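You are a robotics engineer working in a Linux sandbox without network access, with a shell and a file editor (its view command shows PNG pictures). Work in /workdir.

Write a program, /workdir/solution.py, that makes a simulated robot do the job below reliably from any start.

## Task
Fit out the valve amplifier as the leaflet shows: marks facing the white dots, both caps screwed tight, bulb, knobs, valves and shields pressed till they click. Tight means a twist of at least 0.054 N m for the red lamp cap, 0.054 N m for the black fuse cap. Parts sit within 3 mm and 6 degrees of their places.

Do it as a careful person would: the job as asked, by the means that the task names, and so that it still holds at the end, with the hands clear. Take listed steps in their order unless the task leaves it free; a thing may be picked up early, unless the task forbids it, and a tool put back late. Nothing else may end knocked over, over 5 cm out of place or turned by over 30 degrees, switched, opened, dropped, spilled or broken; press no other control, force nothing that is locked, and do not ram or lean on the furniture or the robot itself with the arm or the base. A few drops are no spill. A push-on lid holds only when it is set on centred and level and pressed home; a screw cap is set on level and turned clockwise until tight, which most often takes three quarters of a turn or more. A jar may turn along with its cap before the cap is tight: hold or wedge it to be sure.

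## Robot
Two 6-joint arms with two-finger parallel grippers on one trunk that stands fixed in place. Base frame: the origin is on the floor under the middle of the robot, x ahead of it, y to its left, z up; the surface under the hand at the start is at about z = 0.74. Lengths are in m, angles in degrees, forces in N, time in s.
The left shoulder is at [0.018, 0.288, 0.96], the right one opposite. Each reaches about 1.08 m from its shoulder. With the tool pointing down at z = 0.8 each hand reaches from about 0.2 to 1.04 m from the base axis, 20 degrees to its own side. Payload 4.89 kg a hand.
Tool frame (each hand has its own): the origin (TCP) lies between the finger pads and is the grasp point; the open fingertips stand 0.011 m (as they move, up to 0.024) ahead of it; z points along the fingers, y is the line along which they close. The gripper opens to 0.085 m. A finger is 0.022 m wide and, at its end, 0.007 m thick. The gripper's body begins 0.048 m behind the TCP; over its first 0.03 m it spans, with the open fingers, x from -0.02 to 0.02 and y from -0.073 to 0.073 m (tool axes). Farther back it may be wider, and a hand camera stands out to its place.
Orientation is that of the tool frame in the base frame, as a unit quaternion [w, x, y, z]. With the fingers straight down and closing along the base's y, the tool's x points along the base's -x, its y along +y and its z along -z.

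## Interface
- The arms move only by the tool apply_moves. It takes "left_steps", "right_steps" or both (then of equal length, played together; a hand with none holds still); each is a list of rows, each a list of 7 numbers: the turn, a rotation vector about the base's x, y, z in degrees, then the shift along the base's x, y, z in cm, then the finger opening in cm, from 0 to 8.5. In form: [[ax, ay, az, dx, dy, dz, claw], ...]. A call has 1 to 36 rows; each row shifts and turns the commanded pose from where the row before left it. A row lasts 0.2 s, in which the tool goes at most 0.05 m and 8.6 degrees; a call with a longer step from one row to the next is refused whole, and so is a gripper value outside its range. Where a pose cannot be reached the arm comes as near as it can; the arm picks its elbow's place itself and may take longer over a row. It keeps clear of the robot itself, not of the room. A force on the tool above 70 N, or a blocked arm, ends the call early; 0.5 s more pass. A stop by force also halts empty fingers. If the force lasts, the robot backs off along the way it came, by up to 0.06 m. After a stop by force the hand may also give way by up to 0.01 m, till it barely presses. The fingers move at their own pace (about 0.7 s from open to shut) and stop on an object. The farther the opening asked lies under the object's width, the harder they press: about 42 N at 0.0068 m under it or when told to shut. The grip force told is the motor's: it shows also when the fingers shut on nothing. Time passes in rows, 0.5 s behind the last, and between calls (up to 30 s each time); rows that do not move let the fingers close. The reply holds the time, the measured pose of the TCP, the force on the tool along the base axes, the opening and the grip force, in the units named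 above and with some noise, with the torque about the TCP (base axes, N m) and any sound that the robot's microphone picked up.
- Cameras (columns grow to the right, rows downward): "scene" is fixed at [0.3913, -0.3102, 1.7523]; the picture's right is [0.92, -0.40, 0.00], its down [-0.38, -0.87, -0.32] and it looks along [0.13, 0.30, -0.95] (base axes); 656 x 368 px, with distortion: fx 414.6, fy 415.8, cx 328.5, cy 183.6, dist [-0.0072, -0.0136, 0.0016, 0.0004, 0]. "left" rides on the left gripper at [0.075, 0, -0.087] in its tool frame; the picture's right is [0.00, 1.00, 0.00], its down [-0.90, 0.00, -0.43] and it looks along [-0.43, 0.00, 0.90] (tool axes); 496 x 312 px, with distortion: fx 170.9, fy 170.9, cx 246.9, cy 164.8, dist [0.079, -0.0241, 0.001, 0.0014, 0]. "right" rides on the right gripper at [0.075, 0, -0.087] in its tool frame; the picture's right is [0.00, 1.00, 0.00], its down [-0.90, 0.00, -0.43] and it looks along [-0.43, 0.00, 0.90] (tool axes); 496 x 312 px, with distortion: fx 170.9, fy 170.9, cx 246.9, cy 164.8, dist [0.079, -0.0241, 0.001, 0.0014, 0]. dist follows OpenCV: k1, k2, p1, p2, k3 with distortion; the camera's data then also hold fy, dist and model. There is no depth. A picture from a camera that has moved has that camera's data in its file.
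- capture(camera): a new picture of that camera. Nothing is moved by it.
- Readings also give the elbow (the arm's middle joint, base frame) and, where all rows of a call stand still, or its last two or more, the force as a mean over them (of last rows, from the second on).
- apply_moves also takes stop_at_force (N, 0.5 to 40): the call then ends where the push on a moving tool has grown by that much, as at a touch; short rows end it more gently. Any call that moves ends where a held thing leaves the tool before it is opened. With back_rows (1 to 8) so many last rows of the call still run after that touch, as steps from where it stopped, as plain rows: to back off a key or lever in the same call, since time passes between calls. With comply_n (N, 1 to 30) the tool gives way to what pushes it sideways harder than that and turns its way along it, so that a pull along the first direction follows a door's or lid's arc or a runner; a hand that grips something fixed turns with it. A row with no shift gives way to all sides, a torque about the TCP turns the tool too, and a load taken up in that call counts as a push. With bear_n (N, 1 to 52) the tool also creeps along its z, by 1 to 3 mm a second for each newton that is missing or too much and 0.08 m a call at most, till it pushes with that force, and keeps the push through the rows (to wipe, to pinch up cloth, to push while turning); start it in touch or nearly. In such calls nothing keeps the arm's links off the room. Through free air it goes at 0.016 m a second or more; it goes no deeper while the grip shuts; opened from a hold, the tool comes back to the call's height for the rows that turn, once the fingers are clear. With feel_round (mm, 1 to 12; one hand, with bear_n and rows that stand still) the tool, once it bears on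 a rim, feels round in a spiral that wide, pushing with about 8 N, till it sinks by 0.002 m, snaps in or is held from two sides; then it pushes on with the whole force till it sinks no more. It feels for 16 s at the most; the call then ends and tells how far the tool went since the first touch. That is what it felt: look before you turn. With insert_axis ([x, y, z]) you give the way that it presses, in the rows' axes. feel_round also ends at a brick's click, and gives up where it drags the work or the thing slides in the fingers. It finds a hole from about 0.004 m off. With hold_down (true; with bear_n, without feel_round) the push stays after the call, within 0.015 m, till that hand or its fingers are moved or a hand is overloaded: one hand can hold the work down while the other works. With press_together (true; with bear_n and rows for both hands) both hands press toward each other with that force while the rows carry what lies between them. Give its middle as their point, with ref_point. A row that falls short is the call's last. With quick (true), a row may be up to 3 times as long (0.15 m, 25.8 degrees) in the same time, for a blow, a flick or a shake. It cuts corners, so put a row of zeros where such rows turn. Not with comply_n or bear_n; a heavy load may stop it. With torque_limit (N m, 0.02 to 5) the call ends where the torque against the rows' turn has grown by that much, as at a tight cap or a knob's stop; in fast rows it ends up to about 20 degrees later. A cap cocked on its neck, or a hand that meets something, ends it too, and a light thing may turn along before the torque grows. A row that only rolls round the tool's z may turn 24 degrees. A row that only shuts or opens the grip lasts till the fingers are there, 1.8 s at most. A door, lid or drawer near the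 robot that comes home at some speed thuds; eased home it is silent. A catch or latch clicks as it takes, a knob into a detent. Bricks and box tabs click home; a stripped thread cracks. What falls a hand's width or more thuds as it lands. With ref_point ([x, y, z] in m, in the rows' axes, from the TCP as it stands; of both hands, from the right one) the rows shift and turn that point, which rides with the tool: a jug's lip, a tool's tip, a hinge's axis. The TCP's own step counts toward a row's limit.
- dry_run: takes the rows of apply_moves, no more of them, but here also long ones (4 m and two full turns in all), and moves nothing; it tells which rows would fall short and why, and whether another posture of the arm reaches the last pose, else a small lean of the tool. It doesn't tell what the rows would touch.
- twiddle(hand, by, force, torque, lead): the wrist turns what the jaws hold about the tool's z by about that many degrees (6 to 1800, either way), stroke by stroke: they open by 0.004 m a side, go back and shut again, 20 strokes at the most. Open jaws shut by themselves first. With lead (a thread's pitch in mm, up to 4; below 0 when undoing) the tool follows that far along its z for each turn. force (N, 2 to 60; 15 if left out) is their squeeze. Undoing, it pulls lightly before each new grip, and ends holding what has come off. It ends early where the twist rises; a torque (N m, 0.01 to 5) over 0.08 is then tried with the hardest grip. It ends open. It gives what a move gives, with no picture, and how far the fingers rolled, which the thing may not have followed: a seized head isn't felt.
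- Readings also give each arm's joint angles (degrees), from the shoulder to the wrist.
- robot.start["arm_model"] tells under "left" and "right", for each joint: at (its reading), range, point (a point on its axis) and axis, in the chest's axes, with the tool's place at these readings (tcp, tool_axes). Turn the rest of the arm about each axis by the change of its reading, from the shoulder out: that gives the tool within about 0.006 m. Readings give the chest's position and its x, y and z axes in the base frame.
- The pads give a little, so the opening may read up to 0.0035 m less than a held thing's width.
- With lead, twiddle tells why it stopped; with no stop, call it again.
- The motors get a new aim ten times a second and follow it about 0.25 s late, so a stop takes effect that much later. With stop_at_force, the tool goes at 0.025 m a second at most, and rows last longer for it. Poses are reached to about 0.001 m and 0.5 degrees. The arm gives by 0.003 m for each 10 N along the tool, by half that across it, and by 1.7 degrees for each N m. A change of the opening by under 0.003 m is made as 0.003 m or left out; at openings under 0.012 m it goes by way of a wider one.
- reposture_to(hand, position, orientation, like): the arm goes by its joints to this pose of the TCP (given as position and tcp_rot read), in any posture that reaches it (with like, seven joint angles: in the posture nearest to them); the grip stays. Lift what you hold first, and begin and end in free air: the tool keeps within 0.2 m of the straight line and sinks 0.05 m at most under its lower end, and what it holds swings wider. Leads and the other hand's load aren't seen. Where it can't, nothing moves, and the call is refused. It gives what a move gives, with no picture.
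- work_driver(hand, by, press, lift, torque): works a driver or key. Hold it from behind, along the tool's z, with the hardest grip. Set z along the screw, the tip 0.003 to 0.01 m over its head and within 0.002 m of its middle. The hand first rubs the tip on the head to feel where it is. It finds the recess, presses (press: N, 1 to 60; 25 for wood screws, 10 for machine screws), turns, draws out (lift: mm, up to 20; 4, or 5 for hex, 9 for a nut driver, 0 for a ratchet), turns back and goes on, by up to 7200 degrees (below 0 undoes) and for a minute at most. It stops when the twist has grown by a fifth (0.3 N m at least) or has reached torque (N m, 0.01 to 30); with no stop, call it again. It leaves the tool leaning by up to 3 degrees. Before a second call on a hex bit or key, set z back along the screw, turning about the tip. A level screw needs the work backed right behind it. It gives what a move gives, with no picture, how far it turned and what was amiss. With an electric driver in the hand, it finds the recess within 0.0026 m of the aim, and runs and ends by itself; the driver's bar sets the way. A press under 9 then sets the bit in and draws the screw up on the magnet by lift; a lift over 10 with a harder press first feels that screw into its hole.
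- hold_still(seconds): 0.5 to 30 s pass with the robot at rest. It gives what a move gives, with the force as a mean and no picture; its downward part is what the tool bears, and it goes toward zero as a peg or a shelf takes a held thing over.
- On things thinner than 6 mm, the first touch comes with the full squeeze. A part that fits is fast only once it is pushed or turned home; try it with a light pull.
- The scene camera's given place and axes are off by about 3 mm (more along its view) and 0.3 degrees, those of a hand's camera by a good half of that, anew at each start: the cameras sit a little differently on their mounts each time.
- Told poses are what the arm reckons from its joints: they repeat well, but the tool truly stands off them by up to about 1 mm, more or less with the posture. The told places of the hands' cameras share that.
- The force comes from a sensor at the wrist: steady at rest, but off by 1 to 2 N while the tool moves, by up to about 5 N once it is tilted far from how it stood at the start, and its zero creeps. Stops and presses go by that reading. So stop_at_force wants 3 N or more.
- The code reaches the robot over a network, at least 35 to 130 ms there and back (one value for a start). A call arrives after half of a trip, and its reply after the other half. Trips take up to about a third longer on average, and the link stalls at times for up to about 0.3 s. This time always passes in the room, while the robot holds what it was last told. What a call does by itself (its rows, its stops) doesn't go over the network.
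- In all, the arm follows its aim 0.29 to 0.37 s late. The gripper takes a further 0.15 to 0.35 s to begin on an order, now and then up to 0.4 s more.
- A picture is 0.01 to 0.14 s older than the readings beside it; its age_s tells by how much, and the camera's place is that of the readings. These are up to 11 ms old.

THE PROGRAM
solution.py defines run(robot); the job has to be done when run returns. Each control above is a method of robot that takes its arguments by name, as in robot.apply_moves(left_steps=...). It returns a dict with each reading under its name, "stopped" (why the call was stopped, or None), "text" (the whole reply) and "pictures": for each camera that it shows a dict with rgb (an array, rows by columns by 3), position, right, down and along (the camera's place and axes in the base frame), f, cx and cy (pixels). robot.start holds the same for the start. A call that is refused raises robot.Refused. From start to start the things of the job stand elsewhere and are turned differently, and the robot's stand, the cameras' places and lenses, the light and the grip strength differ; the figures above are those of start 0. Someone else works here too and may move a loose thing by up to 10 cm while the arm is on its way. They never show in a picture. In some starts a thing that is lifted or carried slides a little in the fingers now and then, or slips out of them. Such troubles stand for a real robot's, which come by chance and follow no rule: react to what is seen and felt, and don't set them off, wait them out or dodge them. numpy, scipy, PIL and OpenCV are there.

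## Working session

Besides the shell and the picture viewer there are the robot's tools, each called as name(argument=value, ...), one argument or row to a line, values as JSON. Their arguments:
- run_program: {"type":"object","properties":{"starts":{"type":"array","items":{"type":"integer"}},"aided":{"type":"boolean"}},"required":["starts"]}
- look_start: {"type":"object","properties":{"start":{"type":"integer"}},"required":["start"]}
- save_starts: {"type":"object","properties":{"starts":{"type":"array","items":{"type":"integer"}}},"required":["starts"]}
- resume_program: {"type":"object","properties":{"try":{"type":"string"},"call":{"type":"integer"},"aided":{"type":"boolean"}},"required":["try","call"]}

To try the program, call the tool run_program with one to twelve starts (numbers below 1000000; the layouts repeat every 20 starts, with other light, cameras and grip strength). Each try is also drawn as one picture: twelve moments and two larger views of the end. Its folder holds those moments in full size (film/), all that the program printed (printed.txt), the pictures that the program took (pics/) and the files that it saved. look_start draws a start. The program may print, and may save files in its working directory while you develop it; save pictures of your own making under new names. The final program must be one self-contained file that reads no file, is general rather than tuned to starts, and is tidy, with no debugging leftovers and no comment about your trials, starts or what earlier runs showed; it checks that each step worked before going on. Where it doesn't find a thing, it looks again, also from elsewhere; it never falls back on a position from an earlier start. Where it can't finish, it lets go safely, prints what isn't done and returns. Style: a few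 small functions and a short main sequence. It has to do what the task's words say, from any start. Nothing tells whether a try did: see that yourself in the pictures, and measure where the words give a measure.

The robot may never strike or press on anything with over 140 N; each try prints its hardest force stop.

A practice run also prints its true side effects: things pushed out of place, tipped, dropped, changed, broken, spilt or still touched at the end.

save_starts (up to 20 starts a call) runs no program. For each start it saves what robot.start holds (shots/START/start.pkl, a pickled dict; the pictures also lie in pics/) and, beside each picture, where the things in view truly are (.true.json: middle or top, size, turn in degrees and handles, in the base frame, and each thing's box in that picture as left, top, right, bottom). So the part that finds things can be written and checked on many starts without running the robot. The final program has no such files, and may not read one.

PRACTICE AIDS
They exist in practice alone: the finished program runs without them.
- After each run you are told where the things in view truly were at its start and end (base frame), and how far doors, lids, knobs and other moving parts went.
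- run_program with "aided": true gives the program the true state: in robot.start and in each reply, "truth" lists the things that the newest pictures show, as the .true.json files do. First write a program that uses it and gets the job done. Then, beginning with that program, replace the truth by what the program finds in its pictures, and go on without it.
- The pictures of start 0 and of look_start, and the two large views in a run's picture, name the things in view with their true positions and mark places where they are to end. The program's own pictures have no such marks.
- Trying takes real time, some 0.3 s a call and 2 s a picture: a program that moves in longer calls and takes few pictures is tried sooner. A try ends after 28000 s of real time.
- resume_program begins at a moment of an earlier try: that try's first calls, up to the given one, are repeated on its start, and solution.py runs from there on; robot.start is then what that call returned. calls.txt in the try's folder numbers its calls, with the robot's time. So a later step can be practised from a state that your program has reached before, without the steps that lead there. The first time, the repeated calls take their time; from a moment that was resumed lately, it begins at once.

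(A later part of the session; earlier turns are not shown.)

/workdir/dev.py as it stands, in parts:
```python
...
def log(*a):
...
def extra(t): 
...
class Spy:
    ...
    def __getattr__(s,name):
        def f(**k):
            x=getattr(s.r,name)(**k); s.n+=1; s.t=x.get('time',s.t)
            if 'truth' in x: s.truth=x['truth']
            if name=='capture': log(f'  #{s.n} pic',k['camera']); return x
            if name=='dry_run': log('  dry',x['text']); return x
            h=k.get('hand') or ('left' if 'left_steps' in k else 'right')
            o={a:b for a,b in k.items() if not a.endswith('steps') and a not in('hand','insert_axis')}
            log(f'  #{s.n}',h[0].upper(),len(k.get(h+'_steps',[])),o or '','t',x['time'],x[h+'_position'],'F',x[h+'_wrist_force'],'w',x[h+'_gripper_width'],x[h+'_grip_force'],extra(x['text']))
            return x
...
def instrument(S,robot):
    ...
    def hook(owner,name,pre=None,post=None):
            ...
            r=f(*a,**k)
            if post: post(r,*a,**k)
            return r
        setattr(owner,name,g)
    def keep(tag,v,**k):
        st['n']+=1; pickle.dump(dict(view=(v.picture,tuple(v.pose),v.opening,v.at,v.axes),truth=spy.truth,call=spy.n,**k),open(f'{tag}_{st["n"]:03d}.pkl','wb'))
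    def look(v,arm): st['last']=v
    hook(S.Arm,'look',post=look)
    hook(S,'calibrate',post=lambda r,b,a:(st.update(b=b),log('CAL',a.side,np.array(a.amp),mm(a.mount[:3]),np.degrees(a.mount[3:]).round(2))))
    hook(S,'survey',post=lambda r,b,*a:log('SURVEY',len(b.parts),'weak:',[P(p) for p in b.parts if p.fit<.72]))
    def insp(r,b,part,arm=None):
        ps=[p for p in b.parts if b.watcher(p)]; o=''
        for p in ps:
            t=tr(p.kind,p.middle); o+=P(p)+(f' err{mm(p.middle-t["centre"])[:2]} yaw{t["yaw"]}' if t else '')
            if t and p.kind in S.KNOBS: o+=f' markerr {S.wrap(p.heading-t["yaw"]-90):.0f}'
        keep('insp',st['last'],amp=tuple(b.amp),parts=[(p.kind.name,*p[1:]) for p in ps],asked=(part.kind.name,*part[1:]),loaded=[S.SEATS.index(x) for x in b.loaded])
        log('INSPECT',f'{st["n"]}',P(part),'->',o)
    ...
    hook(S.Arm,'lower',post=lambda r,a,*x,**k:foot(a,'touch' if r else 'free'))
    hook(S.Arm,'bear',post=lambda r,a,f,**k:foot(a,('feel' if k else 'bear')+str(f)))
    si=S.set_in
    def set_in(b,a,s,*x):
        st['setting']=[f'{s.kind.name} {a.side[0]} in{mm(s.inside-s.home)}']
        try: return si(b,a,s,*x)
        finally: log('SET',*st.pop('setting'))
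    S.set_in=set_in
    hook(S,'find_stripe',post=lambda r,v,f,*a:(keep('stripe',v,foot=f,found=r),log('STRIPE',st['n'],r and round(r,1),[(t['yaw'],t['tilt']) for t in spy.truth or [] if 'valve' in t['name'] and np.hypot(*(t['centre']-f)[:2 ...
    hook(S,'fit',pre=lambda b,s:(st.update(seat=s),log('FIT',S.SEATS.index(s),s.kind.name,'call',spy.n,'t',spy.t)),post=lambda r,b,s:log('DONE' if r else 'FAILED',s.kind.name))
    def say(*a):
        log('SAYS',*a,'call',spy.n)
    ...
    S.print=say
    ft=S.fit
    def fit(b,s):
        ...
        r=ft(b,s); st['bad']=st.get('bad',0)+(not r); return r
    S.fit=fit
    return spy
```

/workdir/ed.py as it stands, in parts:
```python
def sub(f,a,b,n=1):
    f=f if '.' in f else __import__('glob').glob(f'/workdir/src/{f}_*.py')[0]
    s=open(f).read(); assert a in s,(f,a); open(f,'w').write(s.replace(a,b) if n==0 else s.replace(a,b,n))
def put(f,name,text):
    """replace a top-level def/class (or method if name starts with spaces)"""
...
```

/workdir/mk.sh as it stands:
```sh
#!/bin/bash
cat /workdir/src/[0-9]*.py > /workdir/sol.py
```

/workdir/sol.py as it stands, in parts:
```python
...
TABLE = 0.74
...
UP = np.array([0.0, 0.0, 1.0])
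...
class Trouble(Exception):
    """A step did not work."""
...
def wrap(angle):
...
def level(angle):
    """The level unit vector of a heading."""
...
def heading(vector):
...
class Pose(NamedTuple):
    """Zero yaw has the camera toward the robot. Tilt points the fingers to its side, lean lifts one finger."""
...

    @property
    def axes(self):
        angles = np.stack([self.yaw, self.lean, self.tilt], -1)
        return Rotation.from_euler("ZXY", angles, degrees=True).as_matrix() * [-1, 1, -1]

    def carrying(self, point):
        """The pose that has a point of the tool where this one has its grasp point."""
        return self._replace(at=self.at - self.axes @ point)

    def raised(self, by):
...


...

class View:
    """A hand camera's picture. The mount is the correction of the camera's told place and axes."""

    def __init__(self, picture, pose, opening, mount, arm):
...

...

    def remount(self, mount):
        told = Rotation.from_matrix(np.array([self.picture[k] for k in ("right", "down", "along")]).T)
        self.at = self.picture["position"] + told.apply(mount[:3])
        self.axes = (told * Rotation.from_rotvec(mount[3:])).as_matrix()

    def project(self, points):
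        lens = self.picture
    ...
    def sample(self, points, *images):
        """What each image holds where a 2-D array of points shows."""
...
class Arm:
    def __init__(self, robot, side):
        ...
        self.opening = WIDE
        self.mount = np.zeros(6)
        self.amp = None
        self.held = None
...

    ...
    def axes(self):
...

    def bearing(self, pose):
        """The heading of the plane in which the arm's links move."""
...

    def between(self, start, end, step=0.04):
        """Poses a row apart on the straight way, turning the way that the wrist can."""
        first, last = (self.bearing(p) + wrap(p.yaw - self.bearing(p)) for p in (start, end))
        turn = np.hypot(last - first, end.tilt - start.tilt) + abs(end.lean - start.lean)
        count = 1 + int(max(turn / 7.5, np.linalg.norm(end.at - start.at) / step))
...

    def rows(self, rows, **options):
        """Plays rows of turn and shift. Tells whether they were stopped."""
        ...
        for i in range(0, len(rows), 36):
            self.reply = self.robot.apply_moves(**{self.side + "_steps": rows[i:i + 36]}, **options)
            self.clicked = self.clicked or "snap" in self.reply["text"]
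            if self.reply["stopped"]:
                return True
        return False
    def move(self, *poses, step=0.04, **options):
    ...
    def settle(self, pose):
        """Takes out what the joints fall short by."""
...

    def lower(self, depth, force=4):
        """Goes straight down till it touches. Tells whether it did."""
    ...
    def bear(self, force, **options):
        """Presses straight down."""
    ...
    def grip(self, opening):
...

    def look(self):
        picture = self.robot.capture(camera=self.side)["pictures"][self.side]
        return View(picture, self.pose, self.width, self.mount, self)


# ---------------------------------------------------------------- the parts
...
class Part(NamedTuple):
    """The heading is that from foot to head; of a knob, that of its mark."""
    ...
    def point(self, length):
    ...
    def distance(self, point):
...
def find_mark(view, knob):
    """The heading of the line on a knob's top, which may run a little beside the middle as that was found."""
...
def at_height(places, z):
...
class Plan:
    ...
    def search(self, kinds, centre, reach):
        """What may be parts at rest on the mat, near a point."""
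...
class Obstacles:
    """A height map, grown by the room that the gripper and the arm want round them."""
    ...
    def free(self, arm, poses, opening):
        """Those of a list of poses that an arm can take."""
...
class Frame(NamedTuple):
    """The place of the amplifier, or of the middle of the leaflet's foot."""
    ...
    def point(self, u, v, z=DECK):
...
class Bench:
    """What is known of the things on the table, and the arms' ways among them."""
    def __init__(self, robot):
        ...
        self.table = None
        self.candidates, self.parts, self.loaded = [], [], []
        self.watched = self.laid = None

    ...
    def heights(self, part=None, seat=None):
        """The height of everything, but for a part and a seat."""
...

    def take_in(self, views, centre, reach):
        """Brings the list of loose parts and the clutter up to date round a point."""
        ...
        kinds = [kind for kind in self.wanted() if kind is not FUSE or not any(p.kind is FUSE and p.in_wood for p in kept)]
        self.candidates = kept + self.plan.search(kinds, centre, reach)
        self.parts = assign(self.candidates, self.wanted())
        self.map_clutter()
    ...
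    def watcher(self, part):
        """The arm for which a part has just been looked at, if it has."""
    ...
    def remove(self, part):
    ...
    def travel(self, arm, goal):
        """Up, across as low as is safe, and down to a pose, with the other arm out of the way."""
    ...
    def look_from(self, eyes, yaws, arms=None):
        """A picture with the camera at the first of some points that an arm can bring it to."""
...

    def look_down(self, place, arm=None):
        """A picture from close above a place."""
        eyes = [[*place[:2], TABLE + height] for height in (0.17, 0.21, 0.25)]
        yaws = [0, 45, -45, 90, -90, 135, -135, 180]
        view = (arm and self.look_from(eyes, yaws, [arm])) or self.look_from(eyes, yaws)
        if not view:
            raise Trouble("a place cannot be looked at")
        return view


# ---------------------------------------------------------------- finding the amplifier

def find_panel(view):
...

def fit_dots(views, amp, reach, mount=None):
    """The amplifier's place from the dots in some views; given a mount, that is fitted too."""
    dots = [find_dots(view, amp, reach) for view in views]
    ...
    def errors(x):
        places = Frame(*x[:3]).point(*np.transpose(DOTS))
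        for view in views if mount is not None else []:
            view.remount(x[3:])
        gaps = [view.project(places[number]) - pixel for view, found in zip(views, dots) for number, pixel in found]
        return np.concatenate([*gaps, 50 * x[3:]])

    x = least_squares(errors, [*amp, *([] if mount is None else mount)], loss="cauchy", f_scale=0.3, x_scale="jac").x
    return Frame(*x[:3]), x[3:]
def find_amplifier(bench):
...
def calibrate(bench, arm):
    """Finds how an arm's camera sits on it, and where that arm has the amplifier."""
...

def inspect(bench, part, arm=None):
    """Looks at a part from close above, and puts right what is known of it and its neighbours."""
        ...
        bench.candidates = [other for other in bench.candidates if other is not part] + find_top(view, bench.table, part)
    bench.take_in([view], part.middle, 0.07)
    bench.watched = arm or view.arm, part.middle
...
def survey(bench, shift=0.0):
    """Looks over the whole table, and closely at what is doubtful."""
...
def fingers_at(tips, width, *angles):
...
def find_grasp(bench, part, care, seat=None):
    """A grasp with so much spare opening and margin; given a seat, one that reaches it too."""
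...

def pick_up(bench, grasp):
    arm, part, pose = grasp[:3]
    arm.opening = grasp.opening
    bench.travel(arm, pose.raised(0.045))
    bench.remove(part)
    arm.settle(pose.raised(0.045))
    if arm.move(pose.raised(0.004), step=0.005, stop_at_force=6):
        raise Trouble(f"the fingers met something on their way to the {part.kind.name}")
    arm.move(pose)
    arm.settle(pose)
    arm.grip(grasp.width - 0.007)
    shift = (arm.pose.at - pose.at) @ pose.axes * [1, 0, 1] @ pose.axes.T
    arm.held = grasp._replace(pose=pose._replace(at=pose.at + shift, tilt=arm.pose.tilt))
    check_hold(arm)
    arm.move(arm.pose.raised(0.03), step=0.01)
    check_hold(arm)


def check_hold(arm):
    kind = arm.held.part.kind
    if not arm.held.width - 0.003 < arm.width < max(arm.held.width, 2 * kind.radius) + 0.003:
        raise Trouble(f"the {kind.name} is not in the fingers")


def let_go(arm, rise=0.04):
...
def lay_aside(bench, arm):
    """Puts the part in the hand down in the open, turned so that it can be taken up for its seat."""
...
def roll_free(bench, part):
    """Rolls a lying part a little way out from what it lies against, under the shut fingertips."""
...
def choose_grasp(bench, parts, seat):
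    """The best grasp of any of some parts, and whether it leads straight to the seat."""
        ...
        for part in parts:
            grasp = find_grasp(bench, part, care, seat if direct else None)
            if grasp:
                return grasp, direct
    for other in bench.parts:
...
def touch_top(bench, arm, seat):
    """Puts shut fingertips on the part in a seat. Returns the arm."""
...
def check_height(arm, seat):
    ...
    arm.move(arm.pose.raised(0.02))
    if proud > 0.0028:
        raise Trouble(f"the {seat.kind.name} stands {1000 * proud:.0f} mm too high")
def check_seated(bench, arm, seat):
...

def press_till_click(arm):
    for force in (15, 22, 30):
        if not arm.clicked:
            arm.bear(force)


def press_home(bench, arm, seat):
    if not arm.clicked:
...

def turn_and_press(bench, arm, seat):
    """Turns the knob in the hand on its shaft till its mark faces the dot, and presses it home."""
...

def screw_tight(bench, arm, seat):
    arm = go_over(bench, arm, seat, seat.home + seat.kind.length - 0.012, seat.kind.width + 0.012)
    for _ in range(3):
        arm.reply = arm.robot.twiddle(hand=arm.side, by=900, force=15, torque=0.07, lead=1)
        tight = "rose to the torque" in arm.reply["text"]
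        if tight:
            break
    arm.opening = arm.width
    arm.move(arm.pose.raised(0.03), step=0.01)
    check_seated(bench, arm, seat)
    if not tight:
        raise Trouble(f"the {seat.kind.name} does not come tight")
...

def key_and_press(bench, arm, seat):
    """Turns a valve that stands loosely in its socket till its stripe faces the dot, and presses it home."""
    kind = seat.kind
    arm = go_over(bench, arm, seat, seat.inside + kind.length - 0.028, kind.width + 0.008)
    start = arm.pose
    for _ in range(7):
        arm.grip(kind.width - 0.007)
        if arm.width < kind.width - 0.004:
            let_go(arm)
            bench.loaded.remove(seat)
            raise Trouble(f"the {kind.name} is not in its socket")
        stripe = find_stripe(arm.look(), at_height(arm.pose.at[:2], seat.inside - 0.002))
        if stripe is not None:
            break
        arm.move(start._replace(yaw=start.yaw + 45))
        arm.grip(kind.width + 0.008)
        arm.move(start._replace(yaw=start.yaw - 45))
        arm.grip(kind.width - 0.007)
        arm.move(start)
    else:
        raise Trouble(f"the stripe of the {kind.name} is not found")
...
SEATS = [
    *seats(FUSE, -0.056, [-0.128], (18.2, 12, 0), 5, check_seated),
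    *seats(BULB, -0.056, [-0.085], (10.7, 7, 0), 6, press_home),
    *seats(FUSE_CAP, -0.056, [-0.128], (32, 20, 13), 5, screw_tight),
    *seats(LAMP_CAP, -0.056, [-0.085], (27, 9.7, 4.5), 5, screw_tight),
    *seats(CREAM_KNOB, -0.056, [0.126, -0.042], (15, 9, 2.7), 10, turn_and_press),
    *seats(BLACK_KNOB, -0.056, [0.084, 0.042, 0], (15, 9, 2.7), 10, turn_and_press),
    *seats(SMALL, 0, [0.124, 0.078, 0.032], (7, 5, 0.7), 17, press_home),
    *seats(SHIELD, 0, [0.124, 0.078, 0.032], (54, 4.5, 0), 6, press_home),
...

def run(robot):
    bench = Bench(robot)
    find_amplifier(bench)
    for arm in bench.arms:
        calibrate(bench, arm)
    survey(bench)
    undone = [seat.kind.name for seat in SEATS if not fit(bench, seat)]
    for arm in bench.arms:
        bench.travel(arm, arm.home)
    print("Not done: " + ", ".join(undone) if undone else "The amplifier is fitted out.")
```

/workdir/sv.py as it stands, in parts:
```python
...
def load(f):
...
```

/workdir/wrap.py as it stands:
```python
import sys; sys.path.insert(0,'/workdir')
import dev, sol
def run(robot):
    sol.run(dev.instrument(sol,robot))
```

```bash
cd /workdir && cp -r src src_ctx5 && cat > /tmp/e.py <<'EOF'
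import sys; sys.path.insert(0,'/workdir')
from ed import sub,put
# ---- 1 base
sub('1','''class View:
    """A hand camera's picture. The mount is the correction of the camera's told place and axes."""
''','''def camera_axes(picture):
    return Rotation.from_matrix(np.transpose([picture[name] for name in ("right", "down", "along")]))


class View:
    """A hand camera's picture. The mount is the camera's offset from the grasp point and its turn, in its told axes."""
''')
put('1','    remount','''
    def remount(self, mount):
        told = camera_axes(self.picture)
        self.at = self.pose.at + told.apply(mount[:3])
        self.axes = (told * Rotation.from_rotvec(mount[3:])).as_matrix()
''')
sub('1','''        self.mount = np.zeros(6)
''','''        picture = robot.start["pictures"][side]
        self.mount = np.append(camera_axes(picture).inv().apply(picture["position"] - self.pose.at), np.zeros(3))
''')
sub('1','''    def bearing(self, pose):''','''    @property
    def holds(self):
        """Whether the part that was taken up is between the fingers."""
        held = self.held
        return bool(held) and held.width - 0.003 < self.width < max(held.width, 2 * held.part.kind.radius) + 0.003

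    def bearing(self, pose):''')
sub('1','''    def between(self, start, end, step=0.04):
        """Poses a row apart on the straight way, turning the way that the wrist can."""
        first, last = (self.bearing(p) + wrap(p.yaw - self.bearing(p)) for p in (start, end))
''','''    def winding(self, pose):
        """A pose's yaw, counted the way round that the wrist can turn to it."""
        return self.bearing(pose) + wrap(pose.yaw - self.bearing(pose))

    def between(self, start, end, step=0.04):
        """Poses a row apart on the straight way."""
        first, last = self.winding(start), self.winding(end)
''')
sub('1','''    def rows(self, rows, **options):''','''    def call(self, control, **arguments):
        self.reply = {**self.reply, **getattr(self.robot, control)(**arguments)}
        self.clicked = self.clicked or "snap" in self.reply["text"]
        return self.reply

    def rows(self, rows, **options):''')
sub('1','''            self.reply = self.robot.apply_moves(**{self.side + "_steps": rows[i:i + 36]}, **options)
            self.clicked = self.clicked or "snap" in self.reply["text"]
            if self.reply["stopped"]:
''','''            if self.call("apply_moves", **{self.side + "_steps": rows[i:i + 36]}, **options)["stopped"]:
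''')
sub('1','''    def lower(self, depth, force=4):''','''    def turn_to(self, yaw):
        """Turns the upright hand on the spot, as far toward a yaw as the wrist goes."""
        bearing = self.bearing(self.pose)
        angle = bearing + np.clip(wrap(yaw - bearing), -160, 160) - self.winding(self.pose)
        count = 1 + int(abs(angle) / 7.5)
        self.rows([[0, 0, angle / count, 0, 0, 0]] * count)

    def lower(self, depth, force=4):''')
put('1','    look','''
    def look(self):
        picture = self.call("capture", camera=self.side)["pictures"][self.side]
        return View(picture, self.pose, self.width, self.mount, self)
''')
# ---- 3 bench
sub('3','''        self.candidates, self.parts, self.loaded = [], [], []
''','''        self.candidates, self.parts, self.missed, self.loaded = [], [], [], []
''')
sub('3','''    def take_in(self, views, centre, reach):''','''    def misses(self, part):
        """How often the fingers have failed to find such a part there."""
        return sum(other.kind is part.kind and other.distance(part.middle) < 0.008 for other in self.missed)

    def take_in(self, views, centre, reach):''')
sub('3','''        self.candidates = kept + self.plan.search(kinds, centre, reach)
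''','''        self.candidates = kept + [part._replace(fit=part.fit * 0.87 ** self.misses(part))
                                  for part in self.plan.search(kinds, centre, reach)]
''')
put('3','    look_down','''
    def look_down(self, place, arm=None):
        """A picture from close above a place, or failing that from nearer the amplifier."""
        inward = level(heading(self.amp.point(-0.1, 0) - place))
        eyes = [at_height(place[:2], TABLE + height) + aside * inward
                for aside in (0, 0.04, 0.08) for height in (0.17, 0.21, 0.25)]
        yaws = [0, 45, -45, 90, -90, 135, -135, 180]
        view = (arm and self.look_from(eyes[:3], yaws, [arm])) or self.look_from(eyes, yaws)
        if not view:
            raise Trouble("a place cannot be looked at")
        return view
''')
# ---- 4 find
sub('4','''def fit_dots(views, amp, reach, mount=None):
    """The amplifier's place from the dots in some views; given a mount, that is fitted too."""''','''def fit_dots(views, amp, reach, mount=()):
    """The amplifier's place from the dots in some views; given a mount, that is fitted too."""''')
sub('4','''        for view in views if mount is not None else []:''','''        for view in views if len(mount) else []:''')
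sub('4','''50 * x[3:]])''','''50 * (x[3:] - mount)])''')
sub('4','''[*amp, *([] if mount is None else mount)]''','''[*amp, *mount]''')
sub('4','''def inspect(bench, part, arm=None):''','''def inspect(bench, part, arm=None, reach=0.07):''')
sub('4','''    bench.take_in([view], part.middle, 0.07)''','''    bench.take_in([view], part.middle, reach)''')
# ---- 5 hands
put('5','pick_up','''
def pick_up(bench, grasp):
    arm, part, pose = grasp[:3]
    arm.opening = grasp.opening
    bench.travel(arm, pose.raised(0.045))
    arm.settle(pose.raised(0.045))
    if not arm.move(pose.raised(0.004), step=0.005, stop_at_force=6):
        arm.move(pose)
        arm.settle(pose)
        arm.grip(grasp.width - 0.007)
        shift = (arm.pose.at - pose.at) @ pose.axes * [1, 0, 1] @ pose.axes.T
        arm.held = grasp._replace(pose=pose._replace(at=pose.at + shift, tilt=arm.pose.tilt))
    if not arm.holds:
        arm.held = None
        arm.grip(grasp.opening)
        arm.move(pose.raised(0.045), step=0.01)
        bench.missed.append(part)
        inspect(bench, part, arm, 0.11)
        raise Trouble(f"the fingers did not find the {part.kind.name}")
    bench.remove(part)
    arm.move(arm.pose.raised(0.03), step=0.01)
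    check_hold(arm)
''')
put('5','check_hold','''
def check_hold(arm):
    if not arm.holds:
        raise Trouble(f"the {arm.held.part.kind.name} has left the fingers")
''')
sub('5','''            grasp = find_grasp(bench, part, care, seat if direct else None)
            if grasp:
''','''            grasp = not (direct and bench.misses(part) and not part.in_wood) and find_grasp(bench, part, care, direct and seat)
            if grasp:
''')
put('5','fetch','''
def fetch(bench, seat, surveys):
    """Brings a part for a seat into a hand, shifting it or its neighbours first where it must. Returns that arm."""
    for _ in range(16):
        parts = [part for part in bench.parts if part.kind is seat.kind]
        parts.sort(key=lambda part: (not bench.watcher(part), -part.fit))
        if not parts:
            if not surveys:
                break
            survey(bench, surveys.pop())
            continue
        grasp, direct = choose_grasp(bench, parts, seat)
        part = grasp.part if grasp else parts[0]
        if not bench.watcher(part) or grasp and grasp.arm is not bench.watcher(part):
            inspect(bench, part, grasp and grasp.arm)
        elif not grasp:
            roll_free(bench, part)
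        else:
            pick_up(bench, grasp)
            if direct:
                return grasp.arm
            lay_aside(bench, grasp.arm)
    raise Trouble(f"no {seat.kind.name} could be picked up")
''')
# ---- 6 job
put('6','go_over','''
def go_over(bench, arm, seat, tips, opening, turns=(0, 45, -45, 90, -90)):
    """Brings a hand upright over a seat with its fingertips at a height. Returns the arm that could."""
    if arm.held:
        let_go(arm)
    obstacles = Obstacles(bench.heights(seat=seat), 0.002)
    for arm in sorted(bench.arms, key=lambda other: other is not arm):
        poses = [fingers_at(arm.amp.point(seat.u, seat.v, tips), opening, arm.amp.yaw + turn) for turn in turns]
        for pose in obstacles.free(arm, poses, opening):
            arm.opening = opening
            bench.travel(arm, pose.raised(0.03))
            arm.settle(pose.raised(0.03))
            if arm.move(pose, step=0.005, stop_at_force=6):
                raise Trouble(f"the fingers met something over the {seat.kind.name}")
            arm.settle(pose)
            return arm
    raise Trouble(f"the seat of the {seat.kind.name} is out of reach")


def take_hold(bench, arm, seat):
    """Shuts the fingers on the part that should stand in a seat."""
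    arm.grip(seat.kind.width - 0.007)
    if arm.width < seat.kind.width - 0.004:
        bench.loaded.remove(seat)
        raise Trouble(f"the {seat.kind.name} is not in its seat")
''')
sub('6','if proud > 0.0028:','if proud > 0.0015:')
put('6','press_till_click','''
def press_till_click(arm):
    for force in (15, 22, 30, 38):
        if not arm.clicked:
            arm.bear(force)
''')
put('6','press_home','''
def press_on_top(bench, arm, seat):
    if not arm.clicked:
        arm = touch_top(bench, arm, seat)
        arm.clicked = False
        press_till_click(arm)
        check_height(arm, seat)
        if not arm.clicked:
            raise Trouble(f"the {seat.kind.name} did not click")


def press_in_hand(bench, arm, seat):
    if not arm.held:
        arm = go_over(bench, arm, seat, seat.inside + seat.kind.length - 0.028, seat.kind.width + 0.008)
        take_hold(bench, arm, seat)
        arm.clicked = False
    press_till_click(arm)
    let_go(arm)
    if not arm.clicked:
        raise Trouble(f"the {seat.kind.name} did not click")
''')
put('6','turn_and_press','''
def press_and_point(bench, arm, seat):
    """Presses a knob home, looks at its mark and turns that to the dot if need be."""
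    kind = seat.kind
    if arm.held:
        press_till_click(arm)
        let_go(arm)
    press_on_top(bench, arm, seat)
    for _ in range(3):
        view = bench.look_down(arm.amp.point(seat.u, seat.v), arm)
        knob = Part(kind, view.arm.amp.point(seat.u, seat.v, seat.home + kind.length / 2), 0, 90)
        error = wrap(find_mark(view, knob) - arm.amp.yaw)
        if abs(error) < 3.5:
            return
        flats = sorted(wrap(error + 22.5 + np.arange(0, 360, 45)), key=lambda turn: abs(turn - error / 2))
        arm = go_over(bench, arm, seat, seat.home + kind.hold + 0.002, kind.width + 0.009, flats)
        take_hold(bench, arm, seat)
        arm.turn_to(arm.pose.yaw - error)
        let_go(arm)
    raise Trouble(f"the {kind.name} does not point at its dot")


def twist(arm, torque):
    """Screws on the cap between the fingers. Tells whether it goes no farther under a torque."""
    for _ in range(4):
        reply = arm.call("twiddle", hand=arm.side, by=1300, force=15, torque=torque, lead=1)
        arm.opening = arm.width
        if "rose to the torque" in reply["text"] and reply["fingers rolled"] < 6:
            return True
    return False
''')
put('6','screw_tight','''
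def screw_tight(bench, arm, seat):
    """Screws a cap down gently, feels that it is down, and only then tightens it."""
    for torque in (0.07, 0.1):
        arm = go_over(bench, arm, seat, seat.home + seat.kind.length - 0.012, seat.kind.width + 0.012)
        tight = twist(arm, torque)
        arm.move(arm.pose.raised(0.03), step=0.01)
        check_seated(bench, arm, seat)
    if not tight:
        raise Trouble(f"the {seat.kind.name} does not come tight")
''')
put('6','find_stripe','''
def find_stripe(arm, seat):
    """The heading of the white stripe on the base of the valve between the fingers, if the camera sees it."""
    view, foot = arm.look(), at_height(arm.pose.at[:2], seat.inside - 0.002)
    angles = heading(view.at - foot) + np.arange(-80, 81.0)
    points = foot + 0.016 * level(angles) + np.linspace(0.018, 0.035, 12)[:, None, None] * UP
    white = np.median(view.sample(points, np.log(view.rgb.min(-1) + 12))[0], 0)
    ridge = white[16:-16] - np.maximum(white[:-32], white[32:])
    if ridge.max() < 0.3 or not 5 < ridge.argmax() < len(ridge) - 6:
        return None
    return np.average(angles[16:-16], weights=(ridge - 0.5 * ridge.max()).clip(0))


def face_stripe(arm, seat):
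    """Takes the open hand round a valve till the camera faces the stripe, or else the valve's far side."""
    for turn in (0, 65, 130, -65, -130):
        arm.turn_to(arm.amp.yaw + turn)
        stripe = find_stripe(arm, seat)
        if stripe is not None:
            arm.turn_to(stripe + 180)
            return stripe
    return arm.amp.yaw
''')
put('6','key_and_press','''
def key_and_press(bench, arm, seat):
    """Turns a valve that stands loosely in its socket till its stripe faces the dot, and presses it home."""
    kind = seat.kind
    arm = go_over(bench, arm, seat, seat.inside + kind.length - 0.028, kind.width + 0.009)
    stripe = face_stripe(arm, seat)
    take_hold(bench, arm, seat)
    for _ in range(4):
        arm.turn_to(arm.pose.yaw + arm.amp.yaw + 180 - stripe)
        stripe = find_stripe(arm, seat)
        if stripe is None or abs(wrap(arm.amp.yaw + 180 - stripe)) < 1.5:
            break
    if stripe is None or abs(wrap(arm.amp.yaw + 180 - stripe)) > 3 or abs(wrap(arm.pose.yaw - arm.amp.yaw)) > 30:
        raise Trouble(f"the stripe of the {kind.name} does not face its dot yet")
    arm.clicked = False
    press_till_click(arm)
    let_go(arm)
    if not arm.clicked:
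        raise Trouble(f"the {kind.name} did not click")
''')
sub('6','(10.7, 7, 0), 6, press_home)','(10.7, 7, 0), 6, press_on_top)')
sub('6','turn_and_press)','press_and_point)',0)
sub('6','17, press_home)','17, press_in_hand)')
sub('6','6, press_home)','6, press_on_top)')
put('6','recover','''
def recover(bench, seat):
    """Gets the hands empty and clear after a step that went wrong, and looks for what fell."""
    for arm in bench.arms:
        loose = arm.held and seat not in bench.loaded
        if loose and arm.holds:
            arm.move(arm.pose.raised(0.03), step=0.01)
            lay_aside(bench, arm)
        elif loose:
            part = arm.held.part._replace(middle=arm.pose.at, pitch=arm.held.part.kind.pitch)
            let_go(arm)
            inspect(bench, part, arm, 0.11)
        elif arm.held or arm.width > arm.opening + 0.002:
            let_go(arm)
''')
put('6','fit','''
def attempt(bench, step, *arguments):
    """Tells whether a step went through, and says why if not."""
    try:
        step(bench, *arguments)
        return True
    except (Trouble, bench.arms[0].robot.Refused) as trouble:
        print(f"Trouble: {trouble}")
        return False


def fit(bench, seat, surveys):
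    recover(bench, seat)
    if seat not in bench.loaded:
        bench.worker = fetch(bench, seat, surveys)
        set_in(bench, bench.worker, seat)
    seat.finish(bench, bench.worker, seat)


def see_to(bench, seat):
    """Fits one part, with several attempts. Tells whether it worked."""
    surveys = [0.1, 0.0]
    done = any(attempt(bench, fit, seat, surveys) for _ in range(8))
    attempt(bench, recover, seat)
    return done


def get_ready(bench):
    find_amplifier(bench)
    for arm in bench.arms:
        calibrate(bench, arm)
    survey(bench)


def stand_clear(bench):
    for arm in bench.arms:
        bench.travel(arm, arm.home)
''')
put('6','run','''
def run(robot):
    bench, undone = Bench(robot), []
    ready = any(attempt(bench, get_ready) for _ in range(3))
    for seat in SEATS:
        covers_undone = any((other.u, other.v) == (seat.u, seat.v) for other in undone)
        if not ready or covers_undone or not see_to(bench, seat):
            undone.append(seat)
    attempt(bench, stand_clear)
    print("Not done: " + ", ".join(seat.kind.name for seat in undone) if undone else "The amplifier is fitted out.")
''')
sub('3','self.watched = self.laid = None','self.watched = self.laid = self.worker = None')
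# ---- dev
d='/workdir/dev.py'
sub(d,"def insp(r,b,part,arm=None):","def insp(r,b,part,arm=None,reach=0):")
sub(d,"""hook(S,'find_stripe',post=lambda r,v,f,*a:(keep('stripe',v,foot=f,found=r),log('STRIPE',st['n'],r and round(r,1),[(t['yaw'],t['tilt']) for t in spy.truth or [] if 'valve' in t['name'] and np.hypot(*(t['centre']-f)[:2])<.01])))""",
"""hook(S,'find_stripe',post=lambda r,a,s:(keep('stripe',st['last'],seat=S.SEATS.index(s),found=r),log('STRIPE',st['n'],f'hand{a.pose.yaw:.0f}',r and round(S.wrap(r),1),[(S.wrap(t['yaw']-90),t['tilt']) for t in spy.truth or [] if 'valve' in t['name'] and np.hypot(*(t['centre']-a.pose.at)[:2])<.01])))""")
sub(d,"hook(S,'fit',pre","hook(S,'see_to',pre")
sub(d,"ft=S.fit","ft=S.see_to"); sub(d,"S.fit=fit","S.see_to=fit")
sub(d,"if name=='capture': log(f'  #{s.n} pic',k['camera']); return x","if name=='capture': log(f'  #{s.n} pic',k['camera'],*([list(x),x['text']] if s.n<5 else [])); return x\n            if name=='twiddle': log('TWIST',k['torque'],extra(x['text'])[:70],[q for q in x if q[:4] not in('left','righ')] if 'rolled' not in ''.join(x) else '')")
sub(d,"a.amp),mm(a.mount[:3])","a.amp),mm(a.mount[:3])")
EOF
python3 /tmp/e.py && ./mk.sh && python3 -c "import sol" && cat > c3.py <<'EOF'
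from sv import *
np.set_printoptions(precision=1,suppress=True,linewidth=170,legacy='1.25')
for f in sorted(glob.glob('runs/016_*/cal.pkl')):
    O=pickle.load(open(f,'rb'))
    for side,D in O.items():
        a0=Frame(*D['amp']); T=np.array([round((a0.x+.004)/.05)*.05-.004,round((a0.y-.01)/.05)*.05+.01])
        p,q,o=D['A'][0]
        m=np.append(camera_axes(p).inv().apply(p['position']-q[0]),np.zeros(3))
        V=[View(p,Pose(*q),o,m,None) for p,q,o in D['A']]; amp=a0
        for _ in range(3): amp,m=fit_dots(V,amp,.006,m)
        print(f[14:-8],side,(np.array(amp[:2])-T)*1e3,round(amp.yaw,2),m[:3]*1e3,np.degrees(m[3:]))
EOF
python3 c3.py; python3 - <<'EOF'
import pickle,glob
f=sorted(glob.glob('/workdir/shots/*/start.pkl'))[0]
s=pickle.load(open(f,'rb')); print(list(s), list(s['pictures']), list(s['pictures']['left']))
EOF
```

```text
2 left [0.2 0.1] -0.14 [   2.   -30.9 -113.6] [-0.2  0.1  0.2]
2 right [-0.2  0.3] -0.03 [   1.3  -29.9 -111.8] [-0.3 -0.1  0.2]
25 left [-0.2  0.5] -0.09 [   1.2  -29.  -113.2] [-0.2 -0.1 -0. ]
25 right [-0.4  0.2] 0.02 [   0.1  -29.2 -108.5] [-0.  -0.  -0.1]
3 left [-0.3  0.5] 0.17 [   0.2  -30.2 -113.9] [-0.3 -0.  -0.1]
3 right [-0.5  0.4] 0.12 [  -1.3  -30.  -111. ] [-0.2 -0.2 -0.1]
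4 left [-0.4 -0.2] -0.02 [   1.2  -29.7 -106.8] [-0.1 -0.  -0.1]
4 right [-0.4 -0. ] -0.01 [  -0.6  -29.5 -114.7] [-0.1 -0.   0.2]
46 left [-0.7 -0.3] -0.11 [   3.1  -30.8 -112.4] [-0.1 -0.2  0.3]
46 right [-1.2  0.2] 0.11 [   1.4  -31.4 -113.4] [-0.1 -0.  -0.1]
8 left [-0.2  0.1] 0.03 [   1.4  -30.5 -108.8] [-0.3 -0.1 -0. ]
8 right [0.2 0.2] 0.09 [   0.9  -30.  -114.6] [ 0.   0.1 -0.3]
['stopped', 'text', 'time', 'left_position', 'left_tcp_rot', 'left_wrist_force', 'left_wrist_torque', 'left_gripper_width', 'left_grip_force', 'left_joint angles', 'left_elbow', 'right_position', 'right_tcp_rot', 'right_wrist_force', 'right_wrist_torque', 'right_gripper_width', 'right_grip_force', 'right_joint angles', 'right_elbow', 'chest position', 'chest axes', 'pictures', 'arm_model'] ['scene', 'right', 'left'] ['position', 'right', 'down', 'along', 'f', 'cx', 'cy', 'fy', 'dist', 'model', 'age_s', 'rgb']
```

```bash
cd /workdir && cp wrap.py solution.py
```

```text
(no output)
```

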